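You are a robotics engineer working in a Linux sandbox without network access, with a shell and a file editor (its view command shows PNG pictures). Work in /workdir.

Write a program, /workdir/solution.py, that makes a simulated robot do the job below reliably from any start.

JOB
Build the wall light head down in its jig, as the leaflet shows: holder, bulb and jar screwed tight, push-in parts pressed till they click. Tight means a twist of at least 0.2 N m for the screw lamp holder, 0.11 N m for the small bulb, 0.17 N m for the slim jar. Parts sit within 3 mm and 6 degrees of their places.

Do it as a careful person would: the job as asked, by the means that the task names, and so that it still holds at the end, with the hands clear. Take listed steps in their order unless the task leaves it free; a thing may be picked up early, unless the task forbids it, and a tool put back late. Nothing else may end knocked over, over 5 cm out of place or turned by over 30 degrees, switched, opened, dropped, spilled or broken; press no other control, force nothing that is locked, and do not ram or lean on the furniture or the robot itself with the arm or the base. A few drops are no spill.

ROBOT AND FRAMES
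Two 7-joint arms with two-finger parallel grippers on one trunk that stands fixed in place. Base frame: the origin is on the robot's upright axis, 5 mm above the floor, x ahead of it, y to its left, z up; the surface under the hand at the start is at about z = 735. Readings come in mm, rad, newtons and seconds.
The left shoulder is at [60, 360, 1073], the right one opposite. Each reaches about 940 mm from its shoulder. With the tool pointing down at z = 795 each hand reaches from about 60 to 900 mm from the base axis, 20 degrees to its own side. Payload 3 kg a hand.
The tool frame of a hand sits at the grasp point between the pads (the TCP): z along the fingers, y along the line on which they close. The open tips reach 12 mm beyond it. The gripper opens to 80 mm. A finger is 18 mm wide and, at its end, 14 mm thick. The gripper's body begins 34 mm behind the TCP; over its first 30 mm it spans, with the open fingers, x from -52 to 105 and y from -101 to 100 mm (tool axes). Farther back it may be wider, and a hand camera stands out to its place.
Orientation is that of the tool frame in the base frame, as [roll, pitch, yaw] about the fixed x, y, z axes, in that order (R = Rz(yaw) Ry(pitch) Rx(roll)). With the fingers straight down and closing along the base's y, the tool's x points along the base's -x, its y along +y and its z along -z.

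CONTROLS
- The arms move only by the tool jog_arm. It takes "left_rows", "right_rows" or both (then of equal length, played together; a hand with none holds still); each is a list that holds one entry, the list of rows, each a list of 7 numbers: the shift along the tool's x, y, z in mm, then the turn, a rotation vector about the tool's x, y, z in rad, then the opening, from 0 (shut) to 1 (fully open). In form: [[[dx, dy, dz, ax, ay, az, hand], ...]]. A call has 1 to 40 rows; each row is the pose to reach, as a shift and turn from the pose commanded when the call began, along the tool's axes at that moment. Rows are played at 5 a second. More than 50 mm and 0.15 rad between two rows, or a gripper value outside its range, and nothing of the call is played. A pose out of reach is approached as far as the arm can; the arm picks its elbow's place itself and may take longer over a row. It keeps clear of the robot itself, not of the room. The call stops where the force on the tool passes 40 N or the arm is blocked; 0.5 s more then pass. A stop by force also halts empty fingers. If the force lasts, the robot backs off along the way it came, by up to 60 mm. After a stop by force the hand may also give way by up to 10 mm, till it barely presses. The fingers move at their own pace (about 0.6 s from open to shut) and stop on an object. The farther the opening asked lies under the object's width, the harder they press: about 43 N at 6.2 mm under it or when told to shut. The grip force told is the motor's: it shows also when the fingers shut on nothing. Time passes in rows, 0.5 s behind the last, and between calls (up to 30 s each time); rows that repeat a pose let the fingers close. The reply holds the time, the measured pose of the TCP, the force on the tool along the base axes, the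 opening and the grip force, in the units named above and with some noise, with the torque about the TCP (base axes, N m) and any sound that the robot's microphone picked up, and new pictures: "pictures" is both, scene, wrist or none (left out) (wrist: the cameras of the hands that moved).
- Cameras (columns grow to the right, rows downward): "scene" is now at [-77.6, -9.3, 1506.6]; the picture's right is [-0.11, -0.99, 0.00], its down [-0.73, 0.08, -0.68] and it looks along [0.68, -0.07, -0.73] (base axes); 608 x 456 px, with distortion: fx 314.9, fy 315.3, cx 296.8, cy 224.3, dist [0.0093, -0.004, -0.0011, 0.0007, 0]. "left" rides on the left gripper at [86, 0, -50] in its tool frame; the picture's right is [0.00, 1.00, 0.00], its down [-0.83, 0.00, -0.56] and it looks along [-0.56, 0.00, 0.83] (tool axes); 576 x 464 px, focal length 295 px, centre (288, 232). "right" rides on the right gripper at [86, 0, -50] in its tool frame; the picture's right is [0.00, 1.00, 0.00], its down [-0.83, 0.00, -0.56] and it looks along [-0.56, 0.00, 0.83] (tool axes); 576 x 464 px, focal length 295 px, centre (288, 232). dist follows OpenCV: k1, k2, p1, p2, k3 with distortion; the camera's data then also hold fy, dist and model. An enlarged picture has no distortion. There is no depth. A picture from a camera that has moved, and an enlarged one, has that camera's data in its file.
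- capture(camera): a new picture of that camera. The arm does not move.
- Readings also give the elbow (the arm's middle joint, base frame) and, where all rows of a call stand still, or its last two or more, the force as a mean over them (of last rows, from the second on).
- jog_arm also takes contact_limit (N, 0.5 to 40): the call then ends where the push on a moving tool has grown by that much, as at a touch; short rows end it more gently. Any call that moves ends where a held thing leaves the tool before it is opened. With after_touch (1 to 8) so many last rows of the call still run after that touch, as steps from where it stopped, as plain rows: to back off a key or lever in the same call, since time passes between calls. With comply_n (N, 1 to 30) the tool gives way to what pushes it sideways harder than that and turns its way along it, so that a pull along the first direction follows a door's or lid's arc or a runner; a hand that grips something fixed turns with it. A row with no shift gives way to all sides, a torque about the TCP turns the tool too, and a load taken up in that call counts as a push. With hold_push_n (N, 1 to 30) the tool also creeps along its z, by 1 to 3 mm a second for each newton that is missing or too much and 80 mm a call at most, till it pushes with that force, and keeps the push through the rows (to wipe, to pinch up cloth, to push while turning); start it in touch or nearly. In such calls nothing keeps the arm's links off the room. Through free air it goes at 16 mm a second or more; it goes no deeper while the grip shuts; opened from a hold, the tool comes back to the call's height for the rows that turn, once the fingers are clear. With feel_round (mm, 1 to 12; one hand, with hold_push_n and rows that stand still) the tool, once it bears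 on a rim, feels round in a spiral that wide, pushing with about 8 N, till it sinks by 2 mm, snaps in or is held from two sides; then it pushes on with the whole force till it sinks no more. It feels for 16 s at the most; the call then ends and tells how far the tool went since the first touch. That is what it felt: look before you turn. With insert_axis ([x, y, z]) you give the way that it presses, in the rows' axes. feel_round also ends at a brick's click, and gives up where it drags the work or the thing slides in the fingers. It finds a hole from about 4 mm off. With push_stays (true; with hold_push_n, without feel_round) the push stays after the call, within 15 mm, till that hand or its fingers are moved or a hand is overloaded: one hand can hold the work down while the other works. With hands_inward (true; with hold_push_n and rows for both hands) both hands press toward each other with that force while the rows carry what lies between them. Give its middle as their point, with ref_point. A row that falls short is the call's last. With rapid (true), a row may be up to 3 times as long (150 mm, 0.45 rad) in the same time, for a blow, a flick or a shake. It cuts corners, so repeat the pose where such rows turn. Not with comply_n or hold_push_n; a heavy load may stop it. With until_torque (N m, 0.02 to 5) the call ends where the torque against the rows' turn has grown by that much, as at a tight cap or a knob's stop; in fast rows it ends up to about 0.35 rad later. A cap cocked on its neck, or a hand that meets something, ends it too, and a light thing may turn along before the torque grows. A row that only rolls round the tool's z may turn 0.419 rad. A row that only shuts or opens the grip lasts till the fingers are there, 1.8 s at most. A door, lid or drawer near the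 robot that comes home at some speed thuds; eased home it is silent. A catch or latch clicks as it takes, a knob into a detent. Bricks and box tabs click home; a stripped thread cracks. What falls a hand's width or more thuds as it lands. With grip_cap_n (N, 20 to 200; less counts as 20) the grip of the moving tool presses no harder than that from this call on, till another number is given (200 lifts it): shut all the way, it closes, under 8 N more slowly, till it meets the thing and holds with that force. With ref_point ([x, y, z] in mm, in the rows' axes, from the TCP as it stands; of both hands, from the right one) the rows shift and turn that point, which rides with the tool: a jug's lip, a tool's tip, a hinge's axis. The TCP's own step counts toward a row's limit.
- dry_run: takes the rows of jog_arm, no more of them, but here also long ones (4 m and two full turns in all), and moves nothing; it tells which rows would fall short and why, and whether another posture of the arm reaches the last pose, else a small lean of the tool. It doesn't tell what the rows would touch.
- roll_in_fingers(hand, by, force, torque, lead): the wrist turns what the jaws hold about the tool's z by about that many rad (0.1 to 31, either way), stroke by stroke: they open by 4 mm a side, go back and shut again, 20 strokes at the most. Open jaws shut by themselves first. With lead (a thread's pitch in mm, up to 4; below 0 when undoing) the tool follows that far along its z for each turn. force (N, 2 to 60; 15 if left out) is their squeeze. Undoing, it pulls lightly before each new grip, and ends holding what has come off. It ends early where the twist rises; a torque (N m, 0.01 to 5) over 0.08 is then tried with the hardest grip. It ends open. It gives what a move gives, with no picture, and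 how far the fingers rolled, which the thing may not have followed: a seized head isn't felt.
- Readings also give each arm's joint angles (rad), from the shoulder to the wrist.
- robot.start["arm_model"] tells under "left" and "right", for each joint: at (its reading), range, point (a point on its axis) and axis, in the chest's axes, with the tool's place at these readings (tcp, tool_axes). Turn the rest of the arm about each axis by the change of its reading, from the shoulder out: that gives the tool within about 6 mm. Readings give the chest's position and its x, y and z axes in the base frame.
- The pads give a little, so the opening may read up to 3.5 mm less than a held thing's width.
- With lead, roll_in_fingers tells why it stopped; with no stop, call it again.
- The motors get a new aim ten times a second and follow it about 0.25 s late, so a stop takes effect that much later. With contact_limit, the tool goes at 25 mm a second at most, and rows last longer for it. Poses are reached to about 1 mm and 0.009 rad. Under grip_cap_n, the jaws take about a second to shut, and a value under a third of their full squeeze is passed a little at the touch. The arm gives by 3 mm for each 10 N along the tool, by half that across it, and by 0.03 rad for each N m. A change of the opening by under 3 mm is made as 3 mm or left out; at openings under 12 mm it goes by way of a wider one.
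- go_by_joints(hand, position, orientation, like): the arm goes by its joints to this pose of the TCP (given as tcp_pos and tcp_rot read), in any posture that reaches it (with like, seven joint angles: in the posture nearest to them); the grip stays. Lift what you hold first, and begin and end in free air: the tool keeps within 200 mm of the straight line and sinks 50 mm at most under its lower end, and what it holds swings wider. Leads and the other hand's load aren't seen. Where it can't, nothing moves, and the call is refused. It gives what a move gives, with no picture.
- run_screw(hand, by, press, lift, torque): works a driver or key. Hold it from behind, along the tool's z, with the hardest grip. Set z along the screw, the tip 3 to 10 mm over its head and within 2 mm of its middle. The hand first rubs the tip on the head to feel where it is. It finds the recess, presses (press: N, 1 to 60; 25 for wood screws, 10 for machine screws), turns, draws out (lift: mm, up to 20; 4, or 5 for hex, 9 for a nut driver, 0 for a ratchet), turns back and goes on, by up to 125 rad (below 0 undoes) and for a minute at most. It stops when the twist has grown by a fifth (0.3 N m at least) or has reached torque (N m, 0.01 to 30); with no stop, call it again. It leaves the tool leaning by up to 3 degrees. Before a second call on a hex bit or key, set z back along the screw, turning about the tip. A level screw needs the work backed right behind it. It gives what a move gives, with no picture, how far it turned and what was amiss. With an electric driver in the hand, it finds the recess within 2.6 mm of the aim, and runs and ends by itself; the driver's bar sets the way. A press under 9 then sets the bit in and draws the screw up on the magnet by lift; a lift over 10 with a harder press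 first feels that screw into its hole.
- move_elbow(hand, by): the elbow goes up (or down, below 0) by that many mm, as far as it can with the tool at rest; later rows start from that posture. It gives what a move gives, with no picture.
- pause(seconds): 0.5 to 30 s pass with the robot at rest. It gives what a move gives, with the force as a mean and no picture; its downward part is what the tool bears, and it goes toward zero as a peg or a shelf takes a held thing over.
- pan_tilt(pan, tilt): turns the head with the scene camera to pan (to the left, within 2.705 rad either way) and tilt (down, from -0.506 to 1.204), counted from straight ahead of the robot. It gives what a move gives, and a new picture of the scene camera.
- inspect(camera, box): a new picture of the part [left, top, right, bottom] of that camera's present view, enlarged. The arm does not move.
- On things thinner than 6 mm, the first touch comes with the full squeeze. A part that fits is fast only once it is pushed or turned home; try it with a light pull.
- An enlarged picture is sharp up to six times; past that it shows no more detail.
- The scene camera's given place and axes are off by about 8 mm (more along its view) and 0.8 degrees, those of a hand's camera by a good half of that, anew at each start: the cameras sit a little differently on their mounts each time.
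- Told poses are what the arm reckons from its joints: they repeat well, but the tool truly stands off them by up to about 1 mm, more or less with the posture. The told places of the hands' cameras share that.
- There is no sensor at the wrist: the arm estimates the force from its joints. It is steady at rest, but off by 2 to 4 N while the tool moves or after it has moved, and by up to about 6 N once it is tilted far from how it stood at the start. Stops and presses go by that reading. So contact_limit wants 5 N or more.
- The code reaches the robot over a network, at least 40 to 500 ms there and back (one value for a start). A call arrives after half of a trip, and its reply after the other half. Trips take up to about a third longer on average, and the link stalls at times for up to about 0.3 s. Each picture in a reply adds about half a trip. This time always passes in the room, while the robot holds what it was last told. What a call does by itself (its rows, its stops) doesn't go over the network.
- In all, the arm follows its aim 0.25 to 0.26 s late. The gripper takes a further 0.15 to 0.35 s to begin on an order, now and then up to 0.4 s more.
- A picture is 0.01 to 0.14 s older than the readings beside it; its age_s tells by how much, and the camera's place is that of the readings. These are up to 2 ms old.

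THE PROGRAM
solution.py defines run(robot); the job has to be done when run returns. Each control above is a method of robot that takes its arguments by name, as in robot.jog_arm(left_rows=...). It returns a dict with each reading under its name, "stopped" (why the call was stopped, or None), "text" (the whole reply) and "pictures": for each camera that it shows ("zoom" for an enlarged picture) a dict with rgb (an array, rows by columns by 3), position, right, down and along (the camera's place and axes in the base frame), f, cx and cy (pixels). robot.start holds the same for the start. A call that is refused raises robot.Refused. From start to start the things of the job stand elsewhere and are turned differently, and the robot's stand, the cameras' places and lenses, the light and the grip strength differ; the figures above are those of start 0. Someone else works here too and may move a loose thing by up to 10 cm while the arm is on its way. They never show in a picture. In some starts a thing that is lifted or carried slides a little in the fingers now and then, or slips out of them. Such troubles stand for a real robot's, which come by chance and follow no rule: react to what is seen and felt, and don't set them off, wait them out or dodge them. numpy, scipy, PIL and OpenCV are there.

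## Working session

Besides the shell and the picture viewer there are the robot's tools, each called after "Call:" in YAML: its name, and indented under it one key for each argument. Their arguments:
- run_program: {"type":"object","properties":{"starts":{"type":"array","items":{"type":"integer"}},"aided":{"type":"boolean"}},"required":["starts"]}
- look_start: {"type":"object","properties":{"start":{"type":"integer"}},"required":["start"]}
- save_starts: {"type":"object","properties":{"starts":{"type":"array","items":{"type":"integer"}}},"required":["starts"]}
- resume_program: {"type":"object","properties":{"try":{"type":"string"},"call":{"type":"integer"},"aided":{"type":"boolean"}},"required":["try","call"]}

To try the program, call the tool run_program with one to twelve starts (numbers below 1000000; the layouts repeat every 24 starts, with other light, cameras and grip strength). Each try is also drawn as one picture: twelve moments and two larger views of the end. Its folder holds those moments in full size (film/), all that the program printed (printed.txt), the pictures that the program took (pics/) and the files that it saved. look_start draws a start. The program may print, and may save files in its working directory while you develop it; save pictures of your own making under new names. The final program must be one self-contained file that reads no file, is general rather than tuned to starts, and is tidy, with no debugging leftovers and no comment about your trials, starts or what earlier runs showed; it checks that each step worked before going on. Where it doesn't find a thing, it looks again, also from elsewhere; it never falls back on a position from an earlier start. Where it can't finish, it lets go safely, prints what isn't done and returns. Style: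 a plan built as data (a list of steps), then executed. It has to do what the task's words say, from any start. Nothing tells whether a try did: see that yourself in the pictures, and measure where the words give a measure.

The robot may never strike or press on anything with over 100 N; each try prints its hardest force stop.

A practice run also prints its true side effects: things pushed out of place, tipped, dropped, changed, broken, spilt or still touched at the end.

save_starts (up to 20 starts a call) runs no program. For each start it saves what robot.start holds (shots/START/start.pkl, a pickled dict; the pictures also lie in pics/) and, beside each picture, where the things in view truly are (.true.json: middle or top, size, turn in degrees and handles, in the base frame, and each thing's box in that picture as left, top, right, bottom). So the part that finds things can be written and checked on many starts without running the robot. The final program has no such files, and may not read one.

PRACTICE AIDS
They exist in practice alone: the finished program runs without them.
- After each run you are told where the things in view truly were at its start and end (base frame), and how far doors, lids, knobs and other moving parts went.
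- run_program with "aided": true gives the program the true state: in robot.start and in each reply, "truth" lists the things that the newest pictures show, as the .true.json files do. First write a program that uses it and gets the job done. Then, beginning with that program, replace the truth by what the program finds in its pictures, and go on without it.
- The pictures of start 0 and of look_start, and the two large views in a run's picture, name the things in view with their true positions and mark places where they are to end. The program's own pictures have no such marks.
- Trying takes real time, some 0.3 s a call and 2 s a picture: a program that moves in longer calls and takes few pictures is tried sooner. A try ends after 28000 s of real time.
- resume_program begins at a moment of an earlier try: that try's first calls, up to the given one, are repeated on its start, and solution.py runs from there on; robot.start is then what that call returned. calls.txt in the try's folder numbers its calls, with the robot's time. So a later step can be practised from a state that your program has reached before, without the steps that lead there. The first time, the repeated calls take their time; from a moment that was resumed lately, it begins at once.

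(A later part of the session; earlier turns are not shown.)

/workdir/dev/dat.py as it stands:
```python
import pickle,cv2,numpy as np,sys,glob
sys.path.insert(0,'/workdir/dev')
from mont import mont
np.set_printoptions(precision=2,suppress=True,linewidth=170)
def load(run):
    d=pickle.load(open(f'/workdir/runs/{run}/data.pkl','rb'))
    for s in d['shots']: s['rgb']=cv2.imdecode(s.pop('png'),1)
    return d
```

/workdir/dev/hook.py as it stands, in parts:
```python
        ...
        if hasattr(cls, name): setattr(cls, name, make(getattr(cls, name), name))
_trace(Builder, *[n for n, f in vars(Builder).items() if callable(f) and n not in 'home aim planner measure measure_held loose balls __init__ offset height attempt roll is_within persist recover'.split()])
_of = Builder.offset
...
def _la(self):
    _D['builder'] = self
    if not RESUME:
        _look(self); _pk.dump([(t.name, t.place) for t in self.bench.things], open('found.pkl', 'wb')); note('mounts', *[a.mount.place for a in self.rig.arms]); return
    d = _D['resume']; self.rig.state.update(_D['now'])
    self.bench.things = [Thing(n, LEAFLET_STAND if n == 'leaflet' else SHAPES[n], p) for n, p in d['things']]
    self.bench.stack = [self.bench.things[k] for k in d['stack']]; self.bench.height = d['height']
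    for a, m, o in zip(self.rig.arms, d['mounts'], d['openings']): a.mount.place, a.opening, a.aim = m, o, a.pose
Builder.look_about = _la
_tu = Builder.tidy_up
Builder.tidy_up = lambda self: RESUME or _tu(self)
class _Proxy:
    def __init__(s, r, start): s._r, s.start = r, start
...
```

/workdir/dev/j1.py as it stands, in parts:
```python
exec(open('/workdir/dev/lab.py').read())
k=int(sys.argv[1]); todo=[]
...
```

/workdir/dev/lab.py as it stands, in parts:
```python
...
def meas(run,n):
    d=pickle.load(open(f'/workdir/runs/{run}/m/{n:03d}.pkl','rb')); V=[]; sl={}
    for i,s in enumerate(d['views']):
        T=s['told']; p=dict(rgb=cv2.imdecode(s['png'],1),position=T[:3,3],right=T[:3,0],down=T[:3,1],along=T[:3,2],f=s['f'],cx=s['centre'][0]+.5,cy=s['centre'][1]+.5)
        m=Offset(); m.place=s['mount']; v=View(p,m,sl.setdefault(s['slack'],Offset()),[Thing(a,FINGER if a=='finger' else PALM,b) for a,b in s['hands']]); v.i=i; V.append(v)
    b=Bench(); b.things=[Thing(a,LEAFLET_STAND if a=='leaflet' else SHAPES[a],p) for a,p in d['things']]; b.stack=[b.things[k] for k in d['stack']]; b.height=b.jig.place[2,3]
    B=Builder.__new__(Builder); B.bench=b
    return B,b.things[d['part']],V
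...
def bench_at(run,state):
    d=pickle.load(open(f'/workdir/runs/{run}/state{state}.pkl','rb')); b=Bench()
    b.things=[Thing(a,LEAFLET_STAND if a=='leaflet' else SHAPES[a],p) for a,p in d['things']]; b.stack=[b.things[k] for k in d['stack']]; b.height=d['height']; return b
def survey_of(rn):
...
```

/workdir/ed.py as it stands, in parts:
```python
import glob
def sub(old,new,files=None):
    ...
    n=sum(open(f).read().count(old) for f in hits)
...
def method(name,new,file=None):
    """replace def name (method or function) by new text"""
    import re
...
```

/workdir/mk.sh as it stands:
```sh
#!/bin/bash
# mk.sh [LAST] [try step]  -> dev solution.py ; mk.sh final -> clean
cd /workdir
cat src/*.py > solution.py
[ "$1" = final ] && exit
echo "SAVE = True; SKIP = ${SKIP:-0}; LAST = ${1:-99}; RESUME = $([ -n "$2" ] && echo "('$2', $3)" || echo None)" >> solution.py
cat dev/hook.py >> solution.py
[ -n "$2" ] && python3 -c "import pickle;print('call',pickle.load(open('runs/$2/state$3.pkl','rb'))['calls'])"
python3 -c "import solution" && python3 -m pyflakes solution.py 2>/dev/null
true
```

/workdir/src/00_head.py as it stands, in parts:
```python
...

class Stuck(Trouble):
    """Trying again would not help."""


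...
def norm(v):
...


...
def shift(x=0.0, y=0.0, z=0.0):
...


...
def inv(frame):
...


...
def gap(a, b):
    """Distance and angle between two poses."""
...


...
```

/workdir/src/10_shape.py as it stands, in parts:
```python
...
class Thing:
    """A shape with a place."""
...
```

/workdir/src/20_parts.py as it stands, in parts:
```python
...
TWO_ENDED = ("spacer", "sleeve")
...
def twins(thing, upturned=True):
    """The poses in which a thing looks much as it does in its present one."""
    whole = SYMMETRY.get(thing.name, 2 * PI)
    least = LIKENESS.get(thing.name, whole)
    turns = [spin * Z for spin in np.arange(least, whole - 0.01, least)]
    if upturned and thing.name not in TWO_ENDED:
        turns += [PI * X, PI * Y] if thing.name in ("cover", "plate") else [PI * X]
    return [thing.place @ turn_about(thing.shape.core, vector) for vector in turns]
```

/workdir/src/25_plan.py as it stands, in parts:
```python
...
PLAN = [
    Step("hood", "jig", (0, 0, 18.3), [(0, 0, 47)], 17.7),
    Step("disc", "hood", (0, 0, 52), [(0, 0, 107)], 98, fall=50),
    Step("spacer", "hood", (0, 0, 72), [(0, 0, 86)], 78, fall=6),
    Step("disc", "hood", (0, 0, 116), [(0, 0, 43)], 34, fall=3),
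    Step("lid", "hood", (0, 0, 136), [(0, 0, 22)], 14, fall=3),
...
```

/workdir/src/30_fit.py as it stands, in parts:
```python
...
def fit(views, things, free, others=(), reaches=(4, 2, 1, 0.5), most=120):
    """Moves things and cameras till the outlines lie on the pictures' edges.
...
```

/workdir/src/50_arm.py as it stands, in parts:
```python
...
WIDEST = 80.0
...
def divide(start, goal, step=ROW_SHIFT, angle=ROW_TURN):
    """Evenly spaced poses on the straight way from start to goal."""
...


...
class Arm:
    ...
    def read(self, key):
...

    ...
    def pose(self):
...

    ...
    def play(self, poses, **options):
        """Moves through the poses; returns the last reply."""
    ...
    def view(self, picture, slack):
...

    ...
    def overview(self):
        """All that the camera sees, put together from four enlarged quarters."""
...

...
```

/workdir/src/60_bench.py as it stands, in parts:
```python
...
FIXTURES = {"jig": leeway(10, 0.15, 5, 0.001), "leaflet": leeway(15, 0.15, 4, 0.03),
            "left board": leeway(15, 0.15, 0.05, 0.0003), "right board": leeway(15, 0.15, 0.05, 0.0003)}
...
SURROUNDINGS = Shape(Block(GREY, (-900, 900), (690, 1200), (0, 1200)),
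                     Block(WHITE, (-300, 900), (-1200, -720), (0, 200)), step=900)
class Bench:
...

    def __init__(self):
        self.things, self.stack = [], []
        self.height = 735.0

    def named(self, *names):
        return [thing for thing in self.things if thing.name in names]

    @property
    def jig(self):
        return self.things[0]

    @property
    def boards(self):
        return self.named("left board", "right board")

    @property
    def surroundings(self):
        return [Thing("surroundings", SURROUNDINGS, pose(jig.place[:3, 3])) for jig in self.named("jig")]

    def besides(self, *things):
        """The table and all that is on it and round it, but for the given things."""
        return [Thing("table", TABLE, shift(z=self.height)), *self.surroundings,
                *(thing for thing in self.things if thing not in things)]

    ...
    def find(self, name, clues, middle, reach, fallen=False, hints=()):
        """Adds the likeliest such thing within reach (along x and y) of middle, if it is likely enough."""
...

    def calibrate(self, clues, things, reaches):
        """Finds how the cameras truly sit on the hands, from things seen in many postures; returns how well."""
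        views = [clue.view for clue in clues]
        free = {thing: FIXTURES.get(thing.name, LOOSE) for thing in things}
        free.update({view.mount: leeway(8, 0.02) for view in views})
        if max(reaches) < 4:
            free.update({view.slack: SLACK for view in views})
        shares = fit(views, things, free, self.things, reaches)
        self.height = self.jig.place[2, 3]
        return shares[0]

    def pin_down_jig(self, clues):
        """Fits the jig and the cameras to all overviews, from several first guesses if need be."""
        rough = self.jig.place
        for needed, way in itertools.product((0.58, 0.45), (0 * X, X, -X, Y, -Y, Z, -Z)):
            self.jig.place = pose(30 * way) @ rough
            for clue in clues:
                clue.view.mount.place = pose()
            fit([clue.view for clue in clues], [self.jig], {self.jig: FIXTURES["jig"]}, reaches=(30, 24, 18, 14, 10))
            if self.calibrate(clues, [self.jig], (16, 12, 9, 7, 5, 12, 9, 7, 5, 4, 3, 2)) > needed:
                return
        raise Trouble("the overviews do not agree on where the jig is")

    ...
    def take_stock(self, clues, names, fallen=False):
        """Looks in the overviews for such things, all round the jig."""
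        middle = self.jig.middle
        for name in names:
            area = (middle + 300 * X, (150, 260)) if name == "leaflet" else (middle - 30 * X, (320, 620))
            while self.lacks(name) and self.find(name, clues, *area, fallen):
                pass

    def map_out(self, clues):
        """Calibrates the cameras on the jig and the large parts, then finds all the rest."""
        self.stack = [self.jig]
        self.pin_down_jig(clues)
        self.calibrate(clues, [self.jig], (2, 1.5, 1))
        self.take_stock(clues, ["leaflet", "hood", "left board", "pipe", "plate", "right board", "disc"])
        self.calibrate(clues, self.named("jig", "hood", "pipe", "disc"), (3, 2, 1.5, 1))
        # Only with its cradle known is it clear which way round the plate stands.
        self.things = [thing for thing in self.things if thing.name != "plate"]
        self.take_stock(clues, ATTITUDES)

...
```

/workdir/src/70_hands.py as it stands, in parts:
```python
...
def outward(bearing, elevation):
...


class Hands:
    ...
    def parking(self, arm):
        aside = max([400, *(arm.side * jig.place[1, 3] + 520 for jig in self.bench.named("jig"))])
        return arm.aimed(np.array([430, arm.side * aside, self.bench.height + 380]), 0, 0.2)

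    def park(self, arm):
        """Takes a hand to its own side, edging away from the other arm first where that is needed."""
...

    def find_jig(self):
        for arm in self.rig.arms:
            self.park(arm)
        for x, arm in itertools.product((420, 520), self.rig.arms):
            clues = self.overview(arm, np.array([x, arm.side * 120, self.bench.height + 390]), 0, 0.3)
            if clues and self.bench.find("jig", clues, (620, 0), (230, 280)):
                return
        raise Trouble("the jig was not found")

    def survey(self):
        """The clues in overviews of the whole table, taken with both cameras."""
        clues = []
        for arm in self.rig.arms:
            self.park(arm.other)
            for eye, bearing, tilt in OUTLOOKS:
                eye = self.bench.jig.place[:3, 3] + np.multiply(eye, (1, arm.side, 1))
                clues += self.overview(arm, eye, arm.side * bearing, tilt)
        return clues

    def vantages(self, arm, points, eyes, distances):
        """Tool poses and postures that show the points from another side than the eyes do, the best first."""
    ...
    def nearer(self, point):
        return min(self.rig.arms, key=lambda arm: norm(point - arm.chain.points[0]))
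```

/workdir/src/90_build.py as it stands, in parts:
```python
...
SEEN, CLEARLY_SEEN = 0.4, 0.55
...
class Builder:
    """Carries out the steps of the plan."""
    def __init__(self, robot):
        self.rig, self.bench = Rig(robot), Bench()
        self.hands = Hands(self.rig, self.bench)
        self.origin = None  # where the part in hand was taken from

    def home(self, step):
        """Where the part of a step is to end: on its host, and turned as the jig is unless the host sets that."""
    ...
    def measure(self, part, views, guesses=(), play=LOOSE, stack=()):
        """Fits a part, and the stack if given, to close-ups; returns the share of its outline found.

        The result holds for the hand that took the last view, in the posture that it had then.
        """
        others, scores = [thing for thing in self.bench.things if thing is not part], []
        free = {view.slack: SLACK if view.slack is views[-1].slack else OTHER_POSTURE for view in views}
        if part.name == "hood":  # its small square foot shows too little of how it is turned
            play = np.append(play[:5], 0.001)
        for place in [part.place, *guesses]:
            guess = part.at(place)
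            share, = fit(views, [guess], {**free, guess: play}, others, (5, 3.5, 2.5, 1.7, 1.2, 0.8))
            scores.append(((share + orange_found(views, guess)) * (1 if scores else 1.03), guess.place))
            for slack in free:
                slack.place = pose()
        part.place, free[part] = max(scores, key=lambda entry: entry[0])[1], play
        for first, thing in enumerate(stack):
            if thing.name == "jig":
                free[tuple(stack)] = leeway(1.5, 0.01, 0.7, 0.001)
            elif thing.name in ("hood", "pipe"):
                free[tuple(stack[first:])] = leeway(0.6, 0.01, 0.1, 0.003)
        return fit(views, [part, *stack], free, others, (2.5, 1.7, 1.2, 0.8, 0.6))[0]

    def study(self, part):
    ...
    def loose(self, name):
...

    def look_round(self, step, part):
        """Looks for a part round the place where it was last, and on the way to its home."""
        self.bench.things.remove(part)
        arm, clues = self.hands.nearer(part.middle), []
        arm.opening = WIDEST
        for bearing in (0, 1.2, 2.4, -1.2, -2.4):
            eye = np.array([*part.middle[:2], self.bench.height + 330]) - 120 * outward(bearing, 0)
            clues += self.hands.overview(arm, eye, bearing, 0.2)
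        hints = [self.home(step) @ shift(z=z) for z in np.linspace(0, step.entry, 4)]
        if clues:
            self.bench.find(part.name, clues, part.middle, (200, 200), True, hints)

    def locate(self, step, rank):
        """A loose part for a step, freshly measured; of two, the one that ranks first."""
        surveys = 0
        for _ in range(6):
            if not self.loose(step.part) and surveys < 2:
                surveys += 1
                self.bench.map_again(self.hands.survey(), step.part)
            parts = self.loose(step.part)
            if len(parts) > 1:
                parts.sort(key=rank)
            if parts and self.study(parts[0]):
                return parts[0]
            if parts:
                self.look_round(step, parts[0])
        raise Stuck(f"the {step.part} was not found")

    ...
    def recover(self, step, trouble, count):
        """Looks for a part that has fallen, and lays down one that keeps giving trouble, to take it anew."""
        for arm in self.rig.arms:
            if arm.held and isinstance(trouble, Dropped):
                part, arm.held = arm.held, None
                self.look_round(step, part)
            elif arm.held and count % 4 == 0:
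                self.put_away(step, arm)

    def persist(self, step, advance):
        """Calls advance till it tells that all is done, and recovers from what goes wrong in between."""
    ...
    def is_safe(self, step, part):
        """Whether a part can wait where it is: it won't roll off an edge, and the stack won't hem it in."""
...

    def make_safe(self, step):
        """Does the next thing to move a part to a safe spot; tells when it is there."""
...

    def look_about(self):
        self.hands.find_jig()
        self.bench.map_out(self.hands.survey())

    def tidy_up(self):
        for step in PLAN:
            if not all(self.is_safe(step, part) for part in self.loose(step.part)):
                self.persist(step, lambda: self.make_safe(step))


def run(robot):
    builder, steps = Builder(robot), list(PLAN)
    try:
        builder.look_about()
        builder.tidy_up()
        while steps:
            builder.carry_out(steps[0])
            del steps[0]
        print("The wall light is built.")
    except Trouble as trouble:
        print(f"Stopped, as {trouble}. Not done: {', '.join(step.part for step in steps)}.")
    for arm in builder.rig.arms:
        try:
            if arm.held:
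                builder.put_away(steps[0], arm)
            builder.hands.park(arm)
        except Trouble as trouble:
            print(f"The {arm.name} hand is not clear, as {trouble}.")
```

```bash
cd /workdir && python3 - <<'E'
exec(open('ed.py').read())
sub('''class Stuck(Trouble):''','''class Shifted(Trouble):
    """The jig no longer stands where it did."""


class Stuck(Trouble):''')
sub("    if upturned and thing.name not in TWO_ENDED:",'    if upturned and thing.name not in (*TWO_ENDED, "hood"):')
sub('''[(0, 0, 47)], 17.7)''','''[(0, 0, 78), (0, 0, 47)], 17.7)''')
sub('''        self.things, self.stack = [], []
        self.height = 735.0
''','''        self.things, self.stack, self.surroundings = [], [], []
        self.height = 735.0
        self.middle = np.zeros(3)  # where the jig was first seen
''')
sub('''    @property
    def surroundings(self):
        return [Thing("surroundings", SURROUNDINGS, pose(jig.place[:3, 3])) for jig in self.named("jig")]

''','')
sub('''    def calibrate(self, clues, things, reaches):''','''    def begin(self, clues):
        """Begins the map afresh with the jig; tells whether it shows."""
        self.things = []
        if self.find("jig", clues, (620, 0), (250, 300)):
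            self.stack, self.middle = [self.jig], self.jig.place[:3, 3]
            self.surroundings = [Thing("surroundings", SURROUNDINGS, pose(self.middle))]
        return bool(self.things)

    def find_stack(self, clues):
        """Finds the jig again near where it stood, and moves all that is on it along."""
        known, jig = self.things, self.jig
        self.things = [thing for thing in known if thing not in self.stack]
        if self.find("jig", clues, jig.middle, (150, 150), hints=[jig.place]):
            change = self.things[-1].place @ inv(jig.place)
            for thing in self.stack:
                thing.place = change @ thing.place
        self.things = known

    def calibrate(self, clues, things, reaches):''')
method("pin_down_jig",'''
    def pin_down_jig(self, clues, needed):
        """Fits the jig and the cameras to all overviews; tells whether the needed share of its outline was found."""
        rough = self.jig.place
        for way in (0 * X, X, -X, Y, -Y, Z, -Z):
            self.jig.place = pose(30 * way) @ rough
            fit([clue.view for clue in clues], [self.jig], {self.jig: FIXTURES["jig"]}, reaches=(30, 24, 18, 14, 10))
            if self.calibrate(clues, [self.jig], (16, 12, 9, 7, 5, 12, 9, 7, 5, 4, 3, 2)) > needed:
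                return True
            for clue in clues:
                clue.view.mount.place = pose()
        self.jig.place, self.height = rough, rough[2, 3]
        return False
''')
sub('''        """Looks in the overviews for such things, all round the jig."""
        middle = self.jig.middle
        for name in names:
            area = (middle + 300 * X, (150, 260)) if name == "leaflet" else (middle - 30 * X, (320, 620))
''','''        """Looks in the overviews for such things, all over the table."""
        for name in names:
            area = (self.middle + 300 * X, (150, 260)) if name == "leaflet" else (self.middle - 30 * X, (340, 640))
''')
sub('''        """Calibrates the cameras on the jig and the large parts, then finds all the rest."""
        self.stack = [self.jig]
        self.pin_down_jig(clues)
''','''        """Calibrates the cameras finely on the jig and the large parts, then finds all the rest."""
''')
sub('''        aside = max([400, *(arm.side * jig.place[1, 3] + 520 for jig in self.bench.named("jig"))])
''','''        aside = max(400, arm.side * self.bench.middle[1] + 520) if self.bench.stack else 400
''')
method("find_jig",'''
    def find_jig(self):
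        """Looks for the jig from one place after another; tells whether it showed."""
        for arm in self.rig.arms:
            self.park(arm)
        for x, arm in itertools.product((420, 520), self.rig.arms):
            clues = self.overview(arm, np.array([x, arm.side * 120, self.bench.height + 390]), 0, 0.3)
            if clues and self.bench.begin(clues):
                return True
        return False

    def look_round(self, point):
        """The clues in overviews of the table round a point."""
        arm, clues = self.nearer(point), []
        arm.opening = WIDEST
        for bearing in (0, 1.2, 2.4, -1.2, -2.4):
            eye = np.array([*point[:2], self.bench.height + 330]) - 120 * outward(bearing, 0)
            clues += self.overview(arm, eye, bearing, 0.2)
        return clues
''','70')
sub('''eye = self.bench.jig.place[:3, 3] + np.multiply''','''eye = self.bench.middle + np.multiply''')
sub('''        return min(self.rig.arms, key=lambda arm: norm(point - arm.chain.points[0]))''','''        """The nearer of the empty hands."""
        return min(self.rig.arms, key=lambda arm: (bool(arm.held), norm(point - arm.chain.points[0])))''')
sub('''        arm, clues = self.hands.nearer(part.middle), []
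        arm.opening = WIDEST
        for bearing in (0, 1.2, 2.4, -1.2, -2.4):
            eye = np.array([*part.middle[:2], self.bench.height + 330]) - 120 * outward(bearing, 0)
            clues += self.hands.overview(arm, eye, bearing, 0.2)
''','''        clues = self.hands.look_round(part.middle)
''')
s=open('src/90_build.py').read().replace('def look_round(self, step, part)','def look_for(self, step, part)').replace('self.look_round(step','self.look_for(step'); open('src/90_build.py','w').write(s)
sub('''    def locate(self, step, rank):''','''    def look_for_jig(self):
        for arm in self.rig.arms:
            if arm.held:
                arm.play(divide(arm.aim, shift(z=50) @ arm.aim, 12))
                self.hands.park(arm)
        clues = self.hands.look_round(self.bench.jig.middle)
        if clues:
            self.bench.find_stack(clues)

    def locate(self, step, rank):''')
sub('''        return fit(views, [part, *stack], free, others, (2.5, 1.7, 1.2, 0.8, 0.6))[0]
''','''        share, *of_stack = fit(views, [part, *stack], free, others, (2.5, 1.7, 1.2, 0.8, 0.6))
        if 0 < max(of_stack, default=0) < SEEN:
            raise Shifted("the jig is no longer where it was")
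        return share
''')
sub('''        """Looks for a part that has fallen, and lays down one that keeps giving trouble, to take it anew."""
''','''        """Looks for what has moved or fallen, and lays down a part that keeps giving trouble, to take it anew."""
        if isinstance(trouble, Shifted):
            self.look_for_jig()
''')
method("look_about",'''
    def look_about(self):
        """Maps the table; starts afresh where the overviews do not agree on the jig's place."""
        for needed in (0.58, 0.52, 0.45):
            clues = self.hands.survey() if self.hands.find_jig() else []
            if clues and self.bench.pin_down_jig(clues, needed):
                self.bench.map_out(clues)
                return
        raise Stuck("the jig was not found")
''')
method("tidy_up",'''
    def tidy_up(self):
        """Moves the parts that cannot wait where they are, once for each place of the jig."""
        if gap(self.tidied, self.bench.jig.place)[0] < 15:
            return
        self.tidied = self.bench.jig.place
        for step in PLAN:
            if not all(self.is_safe(step, part) for part in self.loose(step.part)):
                self.persist(step, lambda: self.make_safe(step))
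''')
sub('''        self.origin = None  # where the part in hand was taken from
''','''        self.origin = None  # where the part in hand was taken from
        self.tidied = pose()  # where the jig stood when room was last made round it
''')
sub('''        builder.tidy_up()
        while steps:
''','''        while steps:
            builder.tidy_up()
''')
E
./mk.sh 1; awk 'length>120' src/*.py; grep -n "surroundings" src/*.py; grep -n "^160 \|^159 " runs/028_start110/calls.txt | cut -c1-100
```

```text
src/60_bench.py:20:        self.things, self.stack, self.surroundings = [], [], []
src/60_bench.py:37:        return [Thing("table", TABLE, shift(z=self.height)), *self.surroundings,
src/60_bench.py:108:            self.surroundings = [Thing("surroundings", SURROUNDINGS, pose(self.middle))]
src/70_hands.py:33:        other = arm.other.ground() + self.bench.surroundings
src/70_hands.py:61:            room = min([thing.distance(arm.read("elbow")[None], 900) for thing in self.bench.surroundings], default=200)
159:159 213.2 s jog_arm
160:160 215.0 s jog_arm
```

```bash
cd /workdir && python3 - <<'E'
exec(open('ed.py').read())
sub("self.things, self.stack, self.surroundings = [], [], []","self.things, self.stack = [], []")
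sub('''            self.surroundings = [Thing("surroundings", SURROUNDINGS, pose(self.middle))]
''','')
sub('''    def besides(self, *things):''','''    @property
    def surroundings(self):
        return [Thing("surroundings", SURROUNDINGS, pose(self.middle))] if self.stack else []

    def besides(self, *things):''')
sub('''        self.calibrate(clues, [self.jig], (2, 1.5, 1))
''','''        self.calibrate(clues, [self.jig], (2, 1.5, 1))
        self.middle = self.jig.place[:3, 3]
''')
sub("self.bench.height = d['height']\n","self.bench.height = d['height']; self.bench.middle = self.bench.jig.place[:3, 3]; self.tidied = self.bench.jig.place\n")
sub('''_tu = Builder.tidy_up
Builder.tidy_up = lambda self: RESUME or _tu(self)
''','')
sub("persist recover'.split()","persist recover tidy_up is_safe'.split()")
s=open('dev/lab.py').read().replace("b.height=b.jig.place[2,3]","b.height=b.jig.place[2,3]; b.middle=b.jig.place[:3,3]").replace("b.height=d['height'];","b.height=d['height']; b.middle=b.jig.place[:3,3];"); open('dev/lab.py','w').write(s)
E
./mk.sh 1; awk 'length>120' src/*.py
```

```text
(no output)
```

Call:
resume_program:
  try: "028_start110"
  call: 160

```text
start 110: the program ran to its end; ended at 444 s after 162 calls; force stops 0; side effects: none; picture: runs/029_start110/film.png
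truly, at the start (base frame, mm): lamp jig middle [554.0, -101.0, 795.0], turned -42.0 degrees; cone hood middle [692.0, 265.0, 830.0], turned -94.0 degrees; centring disc middle [784.0, 79.0, 761.0], turned -70.0 degrees; centring disc middle [658.0, 122.0, 765.0], turned 155.0 degrees; spacer tube middle [572.0, 226.0, 777.0], turned -94.0 degrees; drilled lid middle [567.0, 302.0, 762.0], turned -94.0 degrees; sealing sleeve middle [520.0, 221.0, 766.0], turned 91.0 degrees; bracket pipe middle [795.0, -394.0, 801.0], turned -95.0 degrees; wall plate middle [557.0, -479.0, 805.0], turned -91.0 degrees; screw lamp holder middle [492.0, 302.0, 773.0], turned -94.0 degrees; small bulb middle [461.0, 114.0, 770.0], turned 94.0 degrees; slim jar middle [687.0, -474.0, 802.0], turned -91.0 degrees; trim collar middle [556.0, -303.0, 767.0], turned -91.0 degrees; lever connector middle [428.0, -376.0, 762.0], turned -177.0 degrees; lever connector middle [493.0, -526.0, 757.0], turned -90.0 degrees; bracket cover middle [524.0, -412.0, 775.0], turned 103.0 degrees
truly, at the end (base frame, mm): lamp jig middle [619.0, -69.0, 795.0], turned -43.0 degrees; cone hood middle [612.0, -62.0, 839.0], turned -43.0 degrees; centring disc middle [784.0, 79.0, 761.0], turned -70.0 degrees; centring disc middle [611.0, -63.0, 826.0], turned 136.0 degrees; spacer tube middle [572.0, 226.0, 777.0], turned -94.0 degrees; drilled lid middle [567.0, 302.0, 762.0], turned -94.0 degrees; sealing sleeve middle [520.0, 221.0, 766.0], turned 91.0 degrees; bracket pipe middle [795.0, -394.0, 801.0], turned -95.0 degrees; wall plate middle [557.0, -479.0, 805.0], turned -91.0 degrees; screw lamp holder middle [492.0, 302.0, 773.0], turned -94.0 degrees; small bulb middle [463.0, 115.0, 770.0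], turned 23.0 degrees; slim jar middle [687.0, -474.0, 802.0], turned -91.0 degrees; trim collar middle [556.0, -303.0, 767.0], turned -91.0 degrees; lever connector middle [428.0, -376.0, 762.0], turned -177.0 degrees; lever connector middle [493.0, -526.0, 757.0], turned -90.0 degrees; bracket cover middle [524.0, -412.0, 775.0], turned 103.0 degrees
The wall light is built.
step 1 t 444 cpu 35 MB 283
```

```bash
cd /workdir && cat mk.sh && wc -l src/*.py && awk 'length>120' src/*.py | head
```

```text
#!/bin/bash
# mk.sh [LAST] [try step]  -> dev solution.py ; mk.sh final -> clean
cd /workdir
cat src/*.py > solution.py
[ "$1" = final ] && exit
echo "SAVE = True; SKIP = ${SKIP:-0}; LAST = ${1:-99}; RESUME = $([ -n "$2" ] && echo "('$2', $3)" || echo None)" >> solution.py
cat dev/hook.py >> solution.py
[ -n "$2" ] && python3 -c "import pickle;print('call',pickle.load(open('runs/$2/state$3.pkl','rb'))['calls'])"
python3 -c "import solution" && python3 -m pyflakes solution.py 2>/dev/null
true
   104 src/00_head.py
   241 src/10_shape.py
    84 src/20_parts.py
    26 src/25_plan.py
   189 src/30_fit.py
   215 src/35_search.py
    72 src/40_kin.py
   240 src/50_arm.py
   172 src/60_bench.py
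   173 src/70_hands.py
   314 src/80_grasp.py
   451 src/90_build.py
  2281 total
```

```bash
cd /workdir && cat src/60_bench.py
```

```text
# ---------------------------------------------------------------- what is where

FIXTURES = {"jig": leeway(10, 0.15, 5, 0.001), "leaflet": leeway(15, 0.15, 4, 0.03),
            "left board": leeway(15, 0.15, 0.05, 0.0003), "right board": leeway(15, 0.15, 0.05, 0.0003)}
LOOSE = leeway(4, 0.15)
PAIRS = ("disc", "connector")
CRADLED = {"left board": "hood", "right board": "plate"}
TABLE = Shape(Block(WOOD, (250, 1100), (-900, 900), (-60, 0)), step=400)
# From the jig, which stands in the middle of the table: the wall at its left end and the side table at its right end.
SURROUNDINGS = Shape(Block(GREY, (-900, 900), (690, 1200), (0, 1200)),
                     Block(WHITE, (-300, 900), (-1200, -720), (0, 200)), step=900)


class Bench:
    """The table and the things on it, as far as the cameras have shown them."""

    def __init__(self):
        self.things, self.stack = [], []
        self.height = 735.0
        self.middle = np.zeros(3)  # where the jig was first seen

    def named(self, *names):
        return [thing for thing in self.things if thing.name in names]

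    @property
    def jig(self):
        return self.things[0]

    @property
    def boards(self):
        return self.named("left board", "right board")

    @property
    def surroundings(self):
        return [Thing("surroundings", SURROUNDINGS, pose(self.middle))] if self.stack else []

    def besides(self, *things):
        """The table and all that is on it and round it, but for the given things."""
        return [Thing("table", TABLE, shift(z=self.height)), *self.surroundings,
                *(thing for thing in self.things if thing not in things)]

    def brink(self, point):
        """How far a point lies beyond the nearest platform's edge, the way out over that edge, and its height."""
        edges = [(np.inf, X, 0.0)]
        for platform in self.named(*PLATFORMS):
            local, box = apply(inv(platform.place), point)[:2], platform.shape.boxes[0, :2]
            over = np.concatenate([box[:, 0] - local, local - box[:, 1]])
            edges.append((over.max(), platform.place[:3, :3] @ [-X, -Y, X, Y][over.argmax()], PLATFORMS[platform.name]))
        return min(edges, key=lambda edge: edge[0])

    def teeters(self, part):
        """Whether a part lies on the very edge of a platform, from where it could roll away."""
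        beyond, _, rise = self.brink(apply(part.place, part.shape.centre))
        lowest = apply(part.place, part.shape.points)[:, 2].min()
        return (part.shape.round and abs(part.place[2, 2]) < 0.5 and beyond > -min(part.shape.radius / 4, 8)
                and lowest > self.height + rise - 2.5)

    def spots(self):
        """Where parts can be laid down: on the boards, and on the table between them."""
        on_boards = [apply(board.place, (x, y, 0)) for board in self.boards for x, y in itertools.product(
            *(spread(low + 45, high - 45, 30) for low, high in board.shape.boxes[0, :2]))]
        back, middle, _ = self.jig.middle
        front = min([spot[0] for spot in on_boards], default=back)
        return on_boards, np.array(list(itertools.product(spread(front, back, 30), middle + spread(-180, 180, 30),
                                                          [self.height])))

    def grounds(self, shape, middle, reach, cell):
        """Frames of the surfaces in each cell: the table, a platform, or the slope from its edge down."""
        frames = []
        for x, y in itertools.product(*(at + spread(-far, far, cell) for at, far in zip(middle, reach))):
            beyond, out, rise = self.brink((x, y, self.height))
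            if beyond > -cell / 2:
                frames.append(shift(x, y, self.height))
            if beyond < cell / 2:
                frames.append(shift(x, y, self.height + rise))
            elif self.things and len(self.boards) < 2:
                frames.append(shift(x, y, self.height + BOARD))
            if abs(beyond - shape.radius / 3) < (cell + shape.radius) / 2:
                slope = turn(min(0.4, 0.8 * rise / shape.radius) * np.cross(Z, out))
                frames.append(shift(x, y, self.height + 0.67 * rise) @ slope)
        return np.array(frames)

    def find(self, name, clues, middle, reach, fallen=False, hints=()):
        """Adds the likeliest such thing within reach (along x and y) of middle, if it is likely enough."""
        shape = SHAPES[name]
        cell = np.clip(1.3 * shape.radius, 40, 150)
        for clue in clues:
            clue.leave_out(self.things, self.height)
            if shape.colour == GLASS:
                clue.mark_glass(self.named(*PLATFORMS), self.height)
        if name in CRADLED:
            core = SHAPES[CRADLED[name]].core
            guesses = [shift(*apply(part.place, core)[:2], self.height + BOARD) @ turn(yaw * Z) @ shift(*-core[:2])
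                       for part in self.named(CRADLED[name]) for quarter in range(4)
                       for yaw in quarter * PI / 2 + spread(-0.25, 0.25, 0.1)]
        else:
            guesses = candidates(clues, shape, tumbled(shape) if fallen else ATTITUDES[name],
                                 self.grounds(shape, middle, reach, cell), cell, self.things)
        merit, place = likeliest(clues, name, [*guesses, *hints], self.things, FIXTURES.get(name, LOOSE))
        found = merit > (0.35 if name == "jig" else 0.1 if name in FIXTURES else 0.27)
        if found:
            self.things.append(Thing(name, LEAFLET_STAND if name == "leaflet" else shape, place))
        return found

    def begin(self, clues):
        """Begins the map afresh with the jig; tells whether it shows."""
        self.things = []
        if self.find("jig", clues, (620, 0), (250, 300)):
            self.stack, self.middle = [self.jig], self.jig.place[:3, 3]
        return bool(self.things)

    def find_stack(self, clues):
        """Finds the jig again near where it stood, and moves all that is on it along."""
        known, jig = self.things, self.jig
        self.things = [thing for thing in known if thing not in self.stack]
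        if self.find("jig", clues, jig.middle, (150, 150), hints=[jig.place]):
            change = self.things[-1].place @ inv(jig.place)
            for thing in self.stack:
                thing.place = change @ thing.place
        self.things = known

    def calibrate(self, clues, things, reaches):
        """Finds how the cameras truly sit on the hands, from things seen in many postures; returns how well."""
        views = [clue.view for clue in clues]
        free = {thing: FIXTURES.get(thing.name, LOOSE) for thing in things}
        free.update({view.mount: leeway(8, 0.02) for view in views})
        if max(reaches) < 4:
            free.update({view.slack: SLACK for view in views})
        shares = fit(views, things, free, self.things, reaches)
        self.height = self.jig.place[2, 3]
        return shares[0]

    def pin_down_jig(self, clues, needed):
        """Fits the jig and the cameras to all overviews; tells whether the needed share of its outline was found."""
        rough = self.jig.place
        for way in (0 * X, X, -X, Y, -Y, Z, -Z):
            self.jig.place = pose(30 * way) @ rough
            fit([clue.view for clue in clues], [self.jig], {self.jig: FIXTURES["jig"]}, reaches=(30, 24, 18, 14, 10))
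            if self.calibrate(clues, [self.jig], (16, 12, 9, 7, 5, 12, 9, 7, 5, 4, 3, 2)) > needed:
                return True
            for clue in clues:
                clue.view.mount.place = pose()
        self.jig.place, self.height = rough, rough[2, 3]
        return False

    def lacks(self, name):
        return len(self.named(name)) < 1 + (name in PAIRS)

    def take_stock(self, clues, names, fallen=False):
        """Looks in the overviews for such things, all over the table."""
        for name in names:
            area = (self.middle + 300 * X, (150, 260)) if name == "leaflet" else (self.middle - 30 * X, (340, 640))
            while self.lacks(name) and self.find(name, clues, *area, fallen):
                pass

    def map_out(self, clues):
        """Calibrates the cameras finely on the jig and the large parts, then finds all the rest."""
        self.calibrate(clues, [self.jig], (2, 1.5, 1))
        self.middle = self.jig.place[:3, 3]
        self.take_stock(clues, ["leaflet", "hood", "left board", "pipe", "plate", "right board", "disc"])
        self.calibrate(clues, self.named("jig", "hood", "pipe", "disc"), (3, 2, 1.5, 1))
        # Only with its cradle known is it clear which way round the plate stands.
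        self.things = [thing for thing in self.things if thing.name != "plate"]
        self.take_stock(clues, ATTITUDES)

    def map_again(self, clues, missing):
        """Finds the loose parts afresh, and the missing one in whatever way it lies."""
        self.things = [thing for thing in self.things if thing in self.stack or thing.name in FIXTURES]
        self.take_stock(clues, ATTITUDES)
        self.take_stock(clues, [missing], fallen=True)
```

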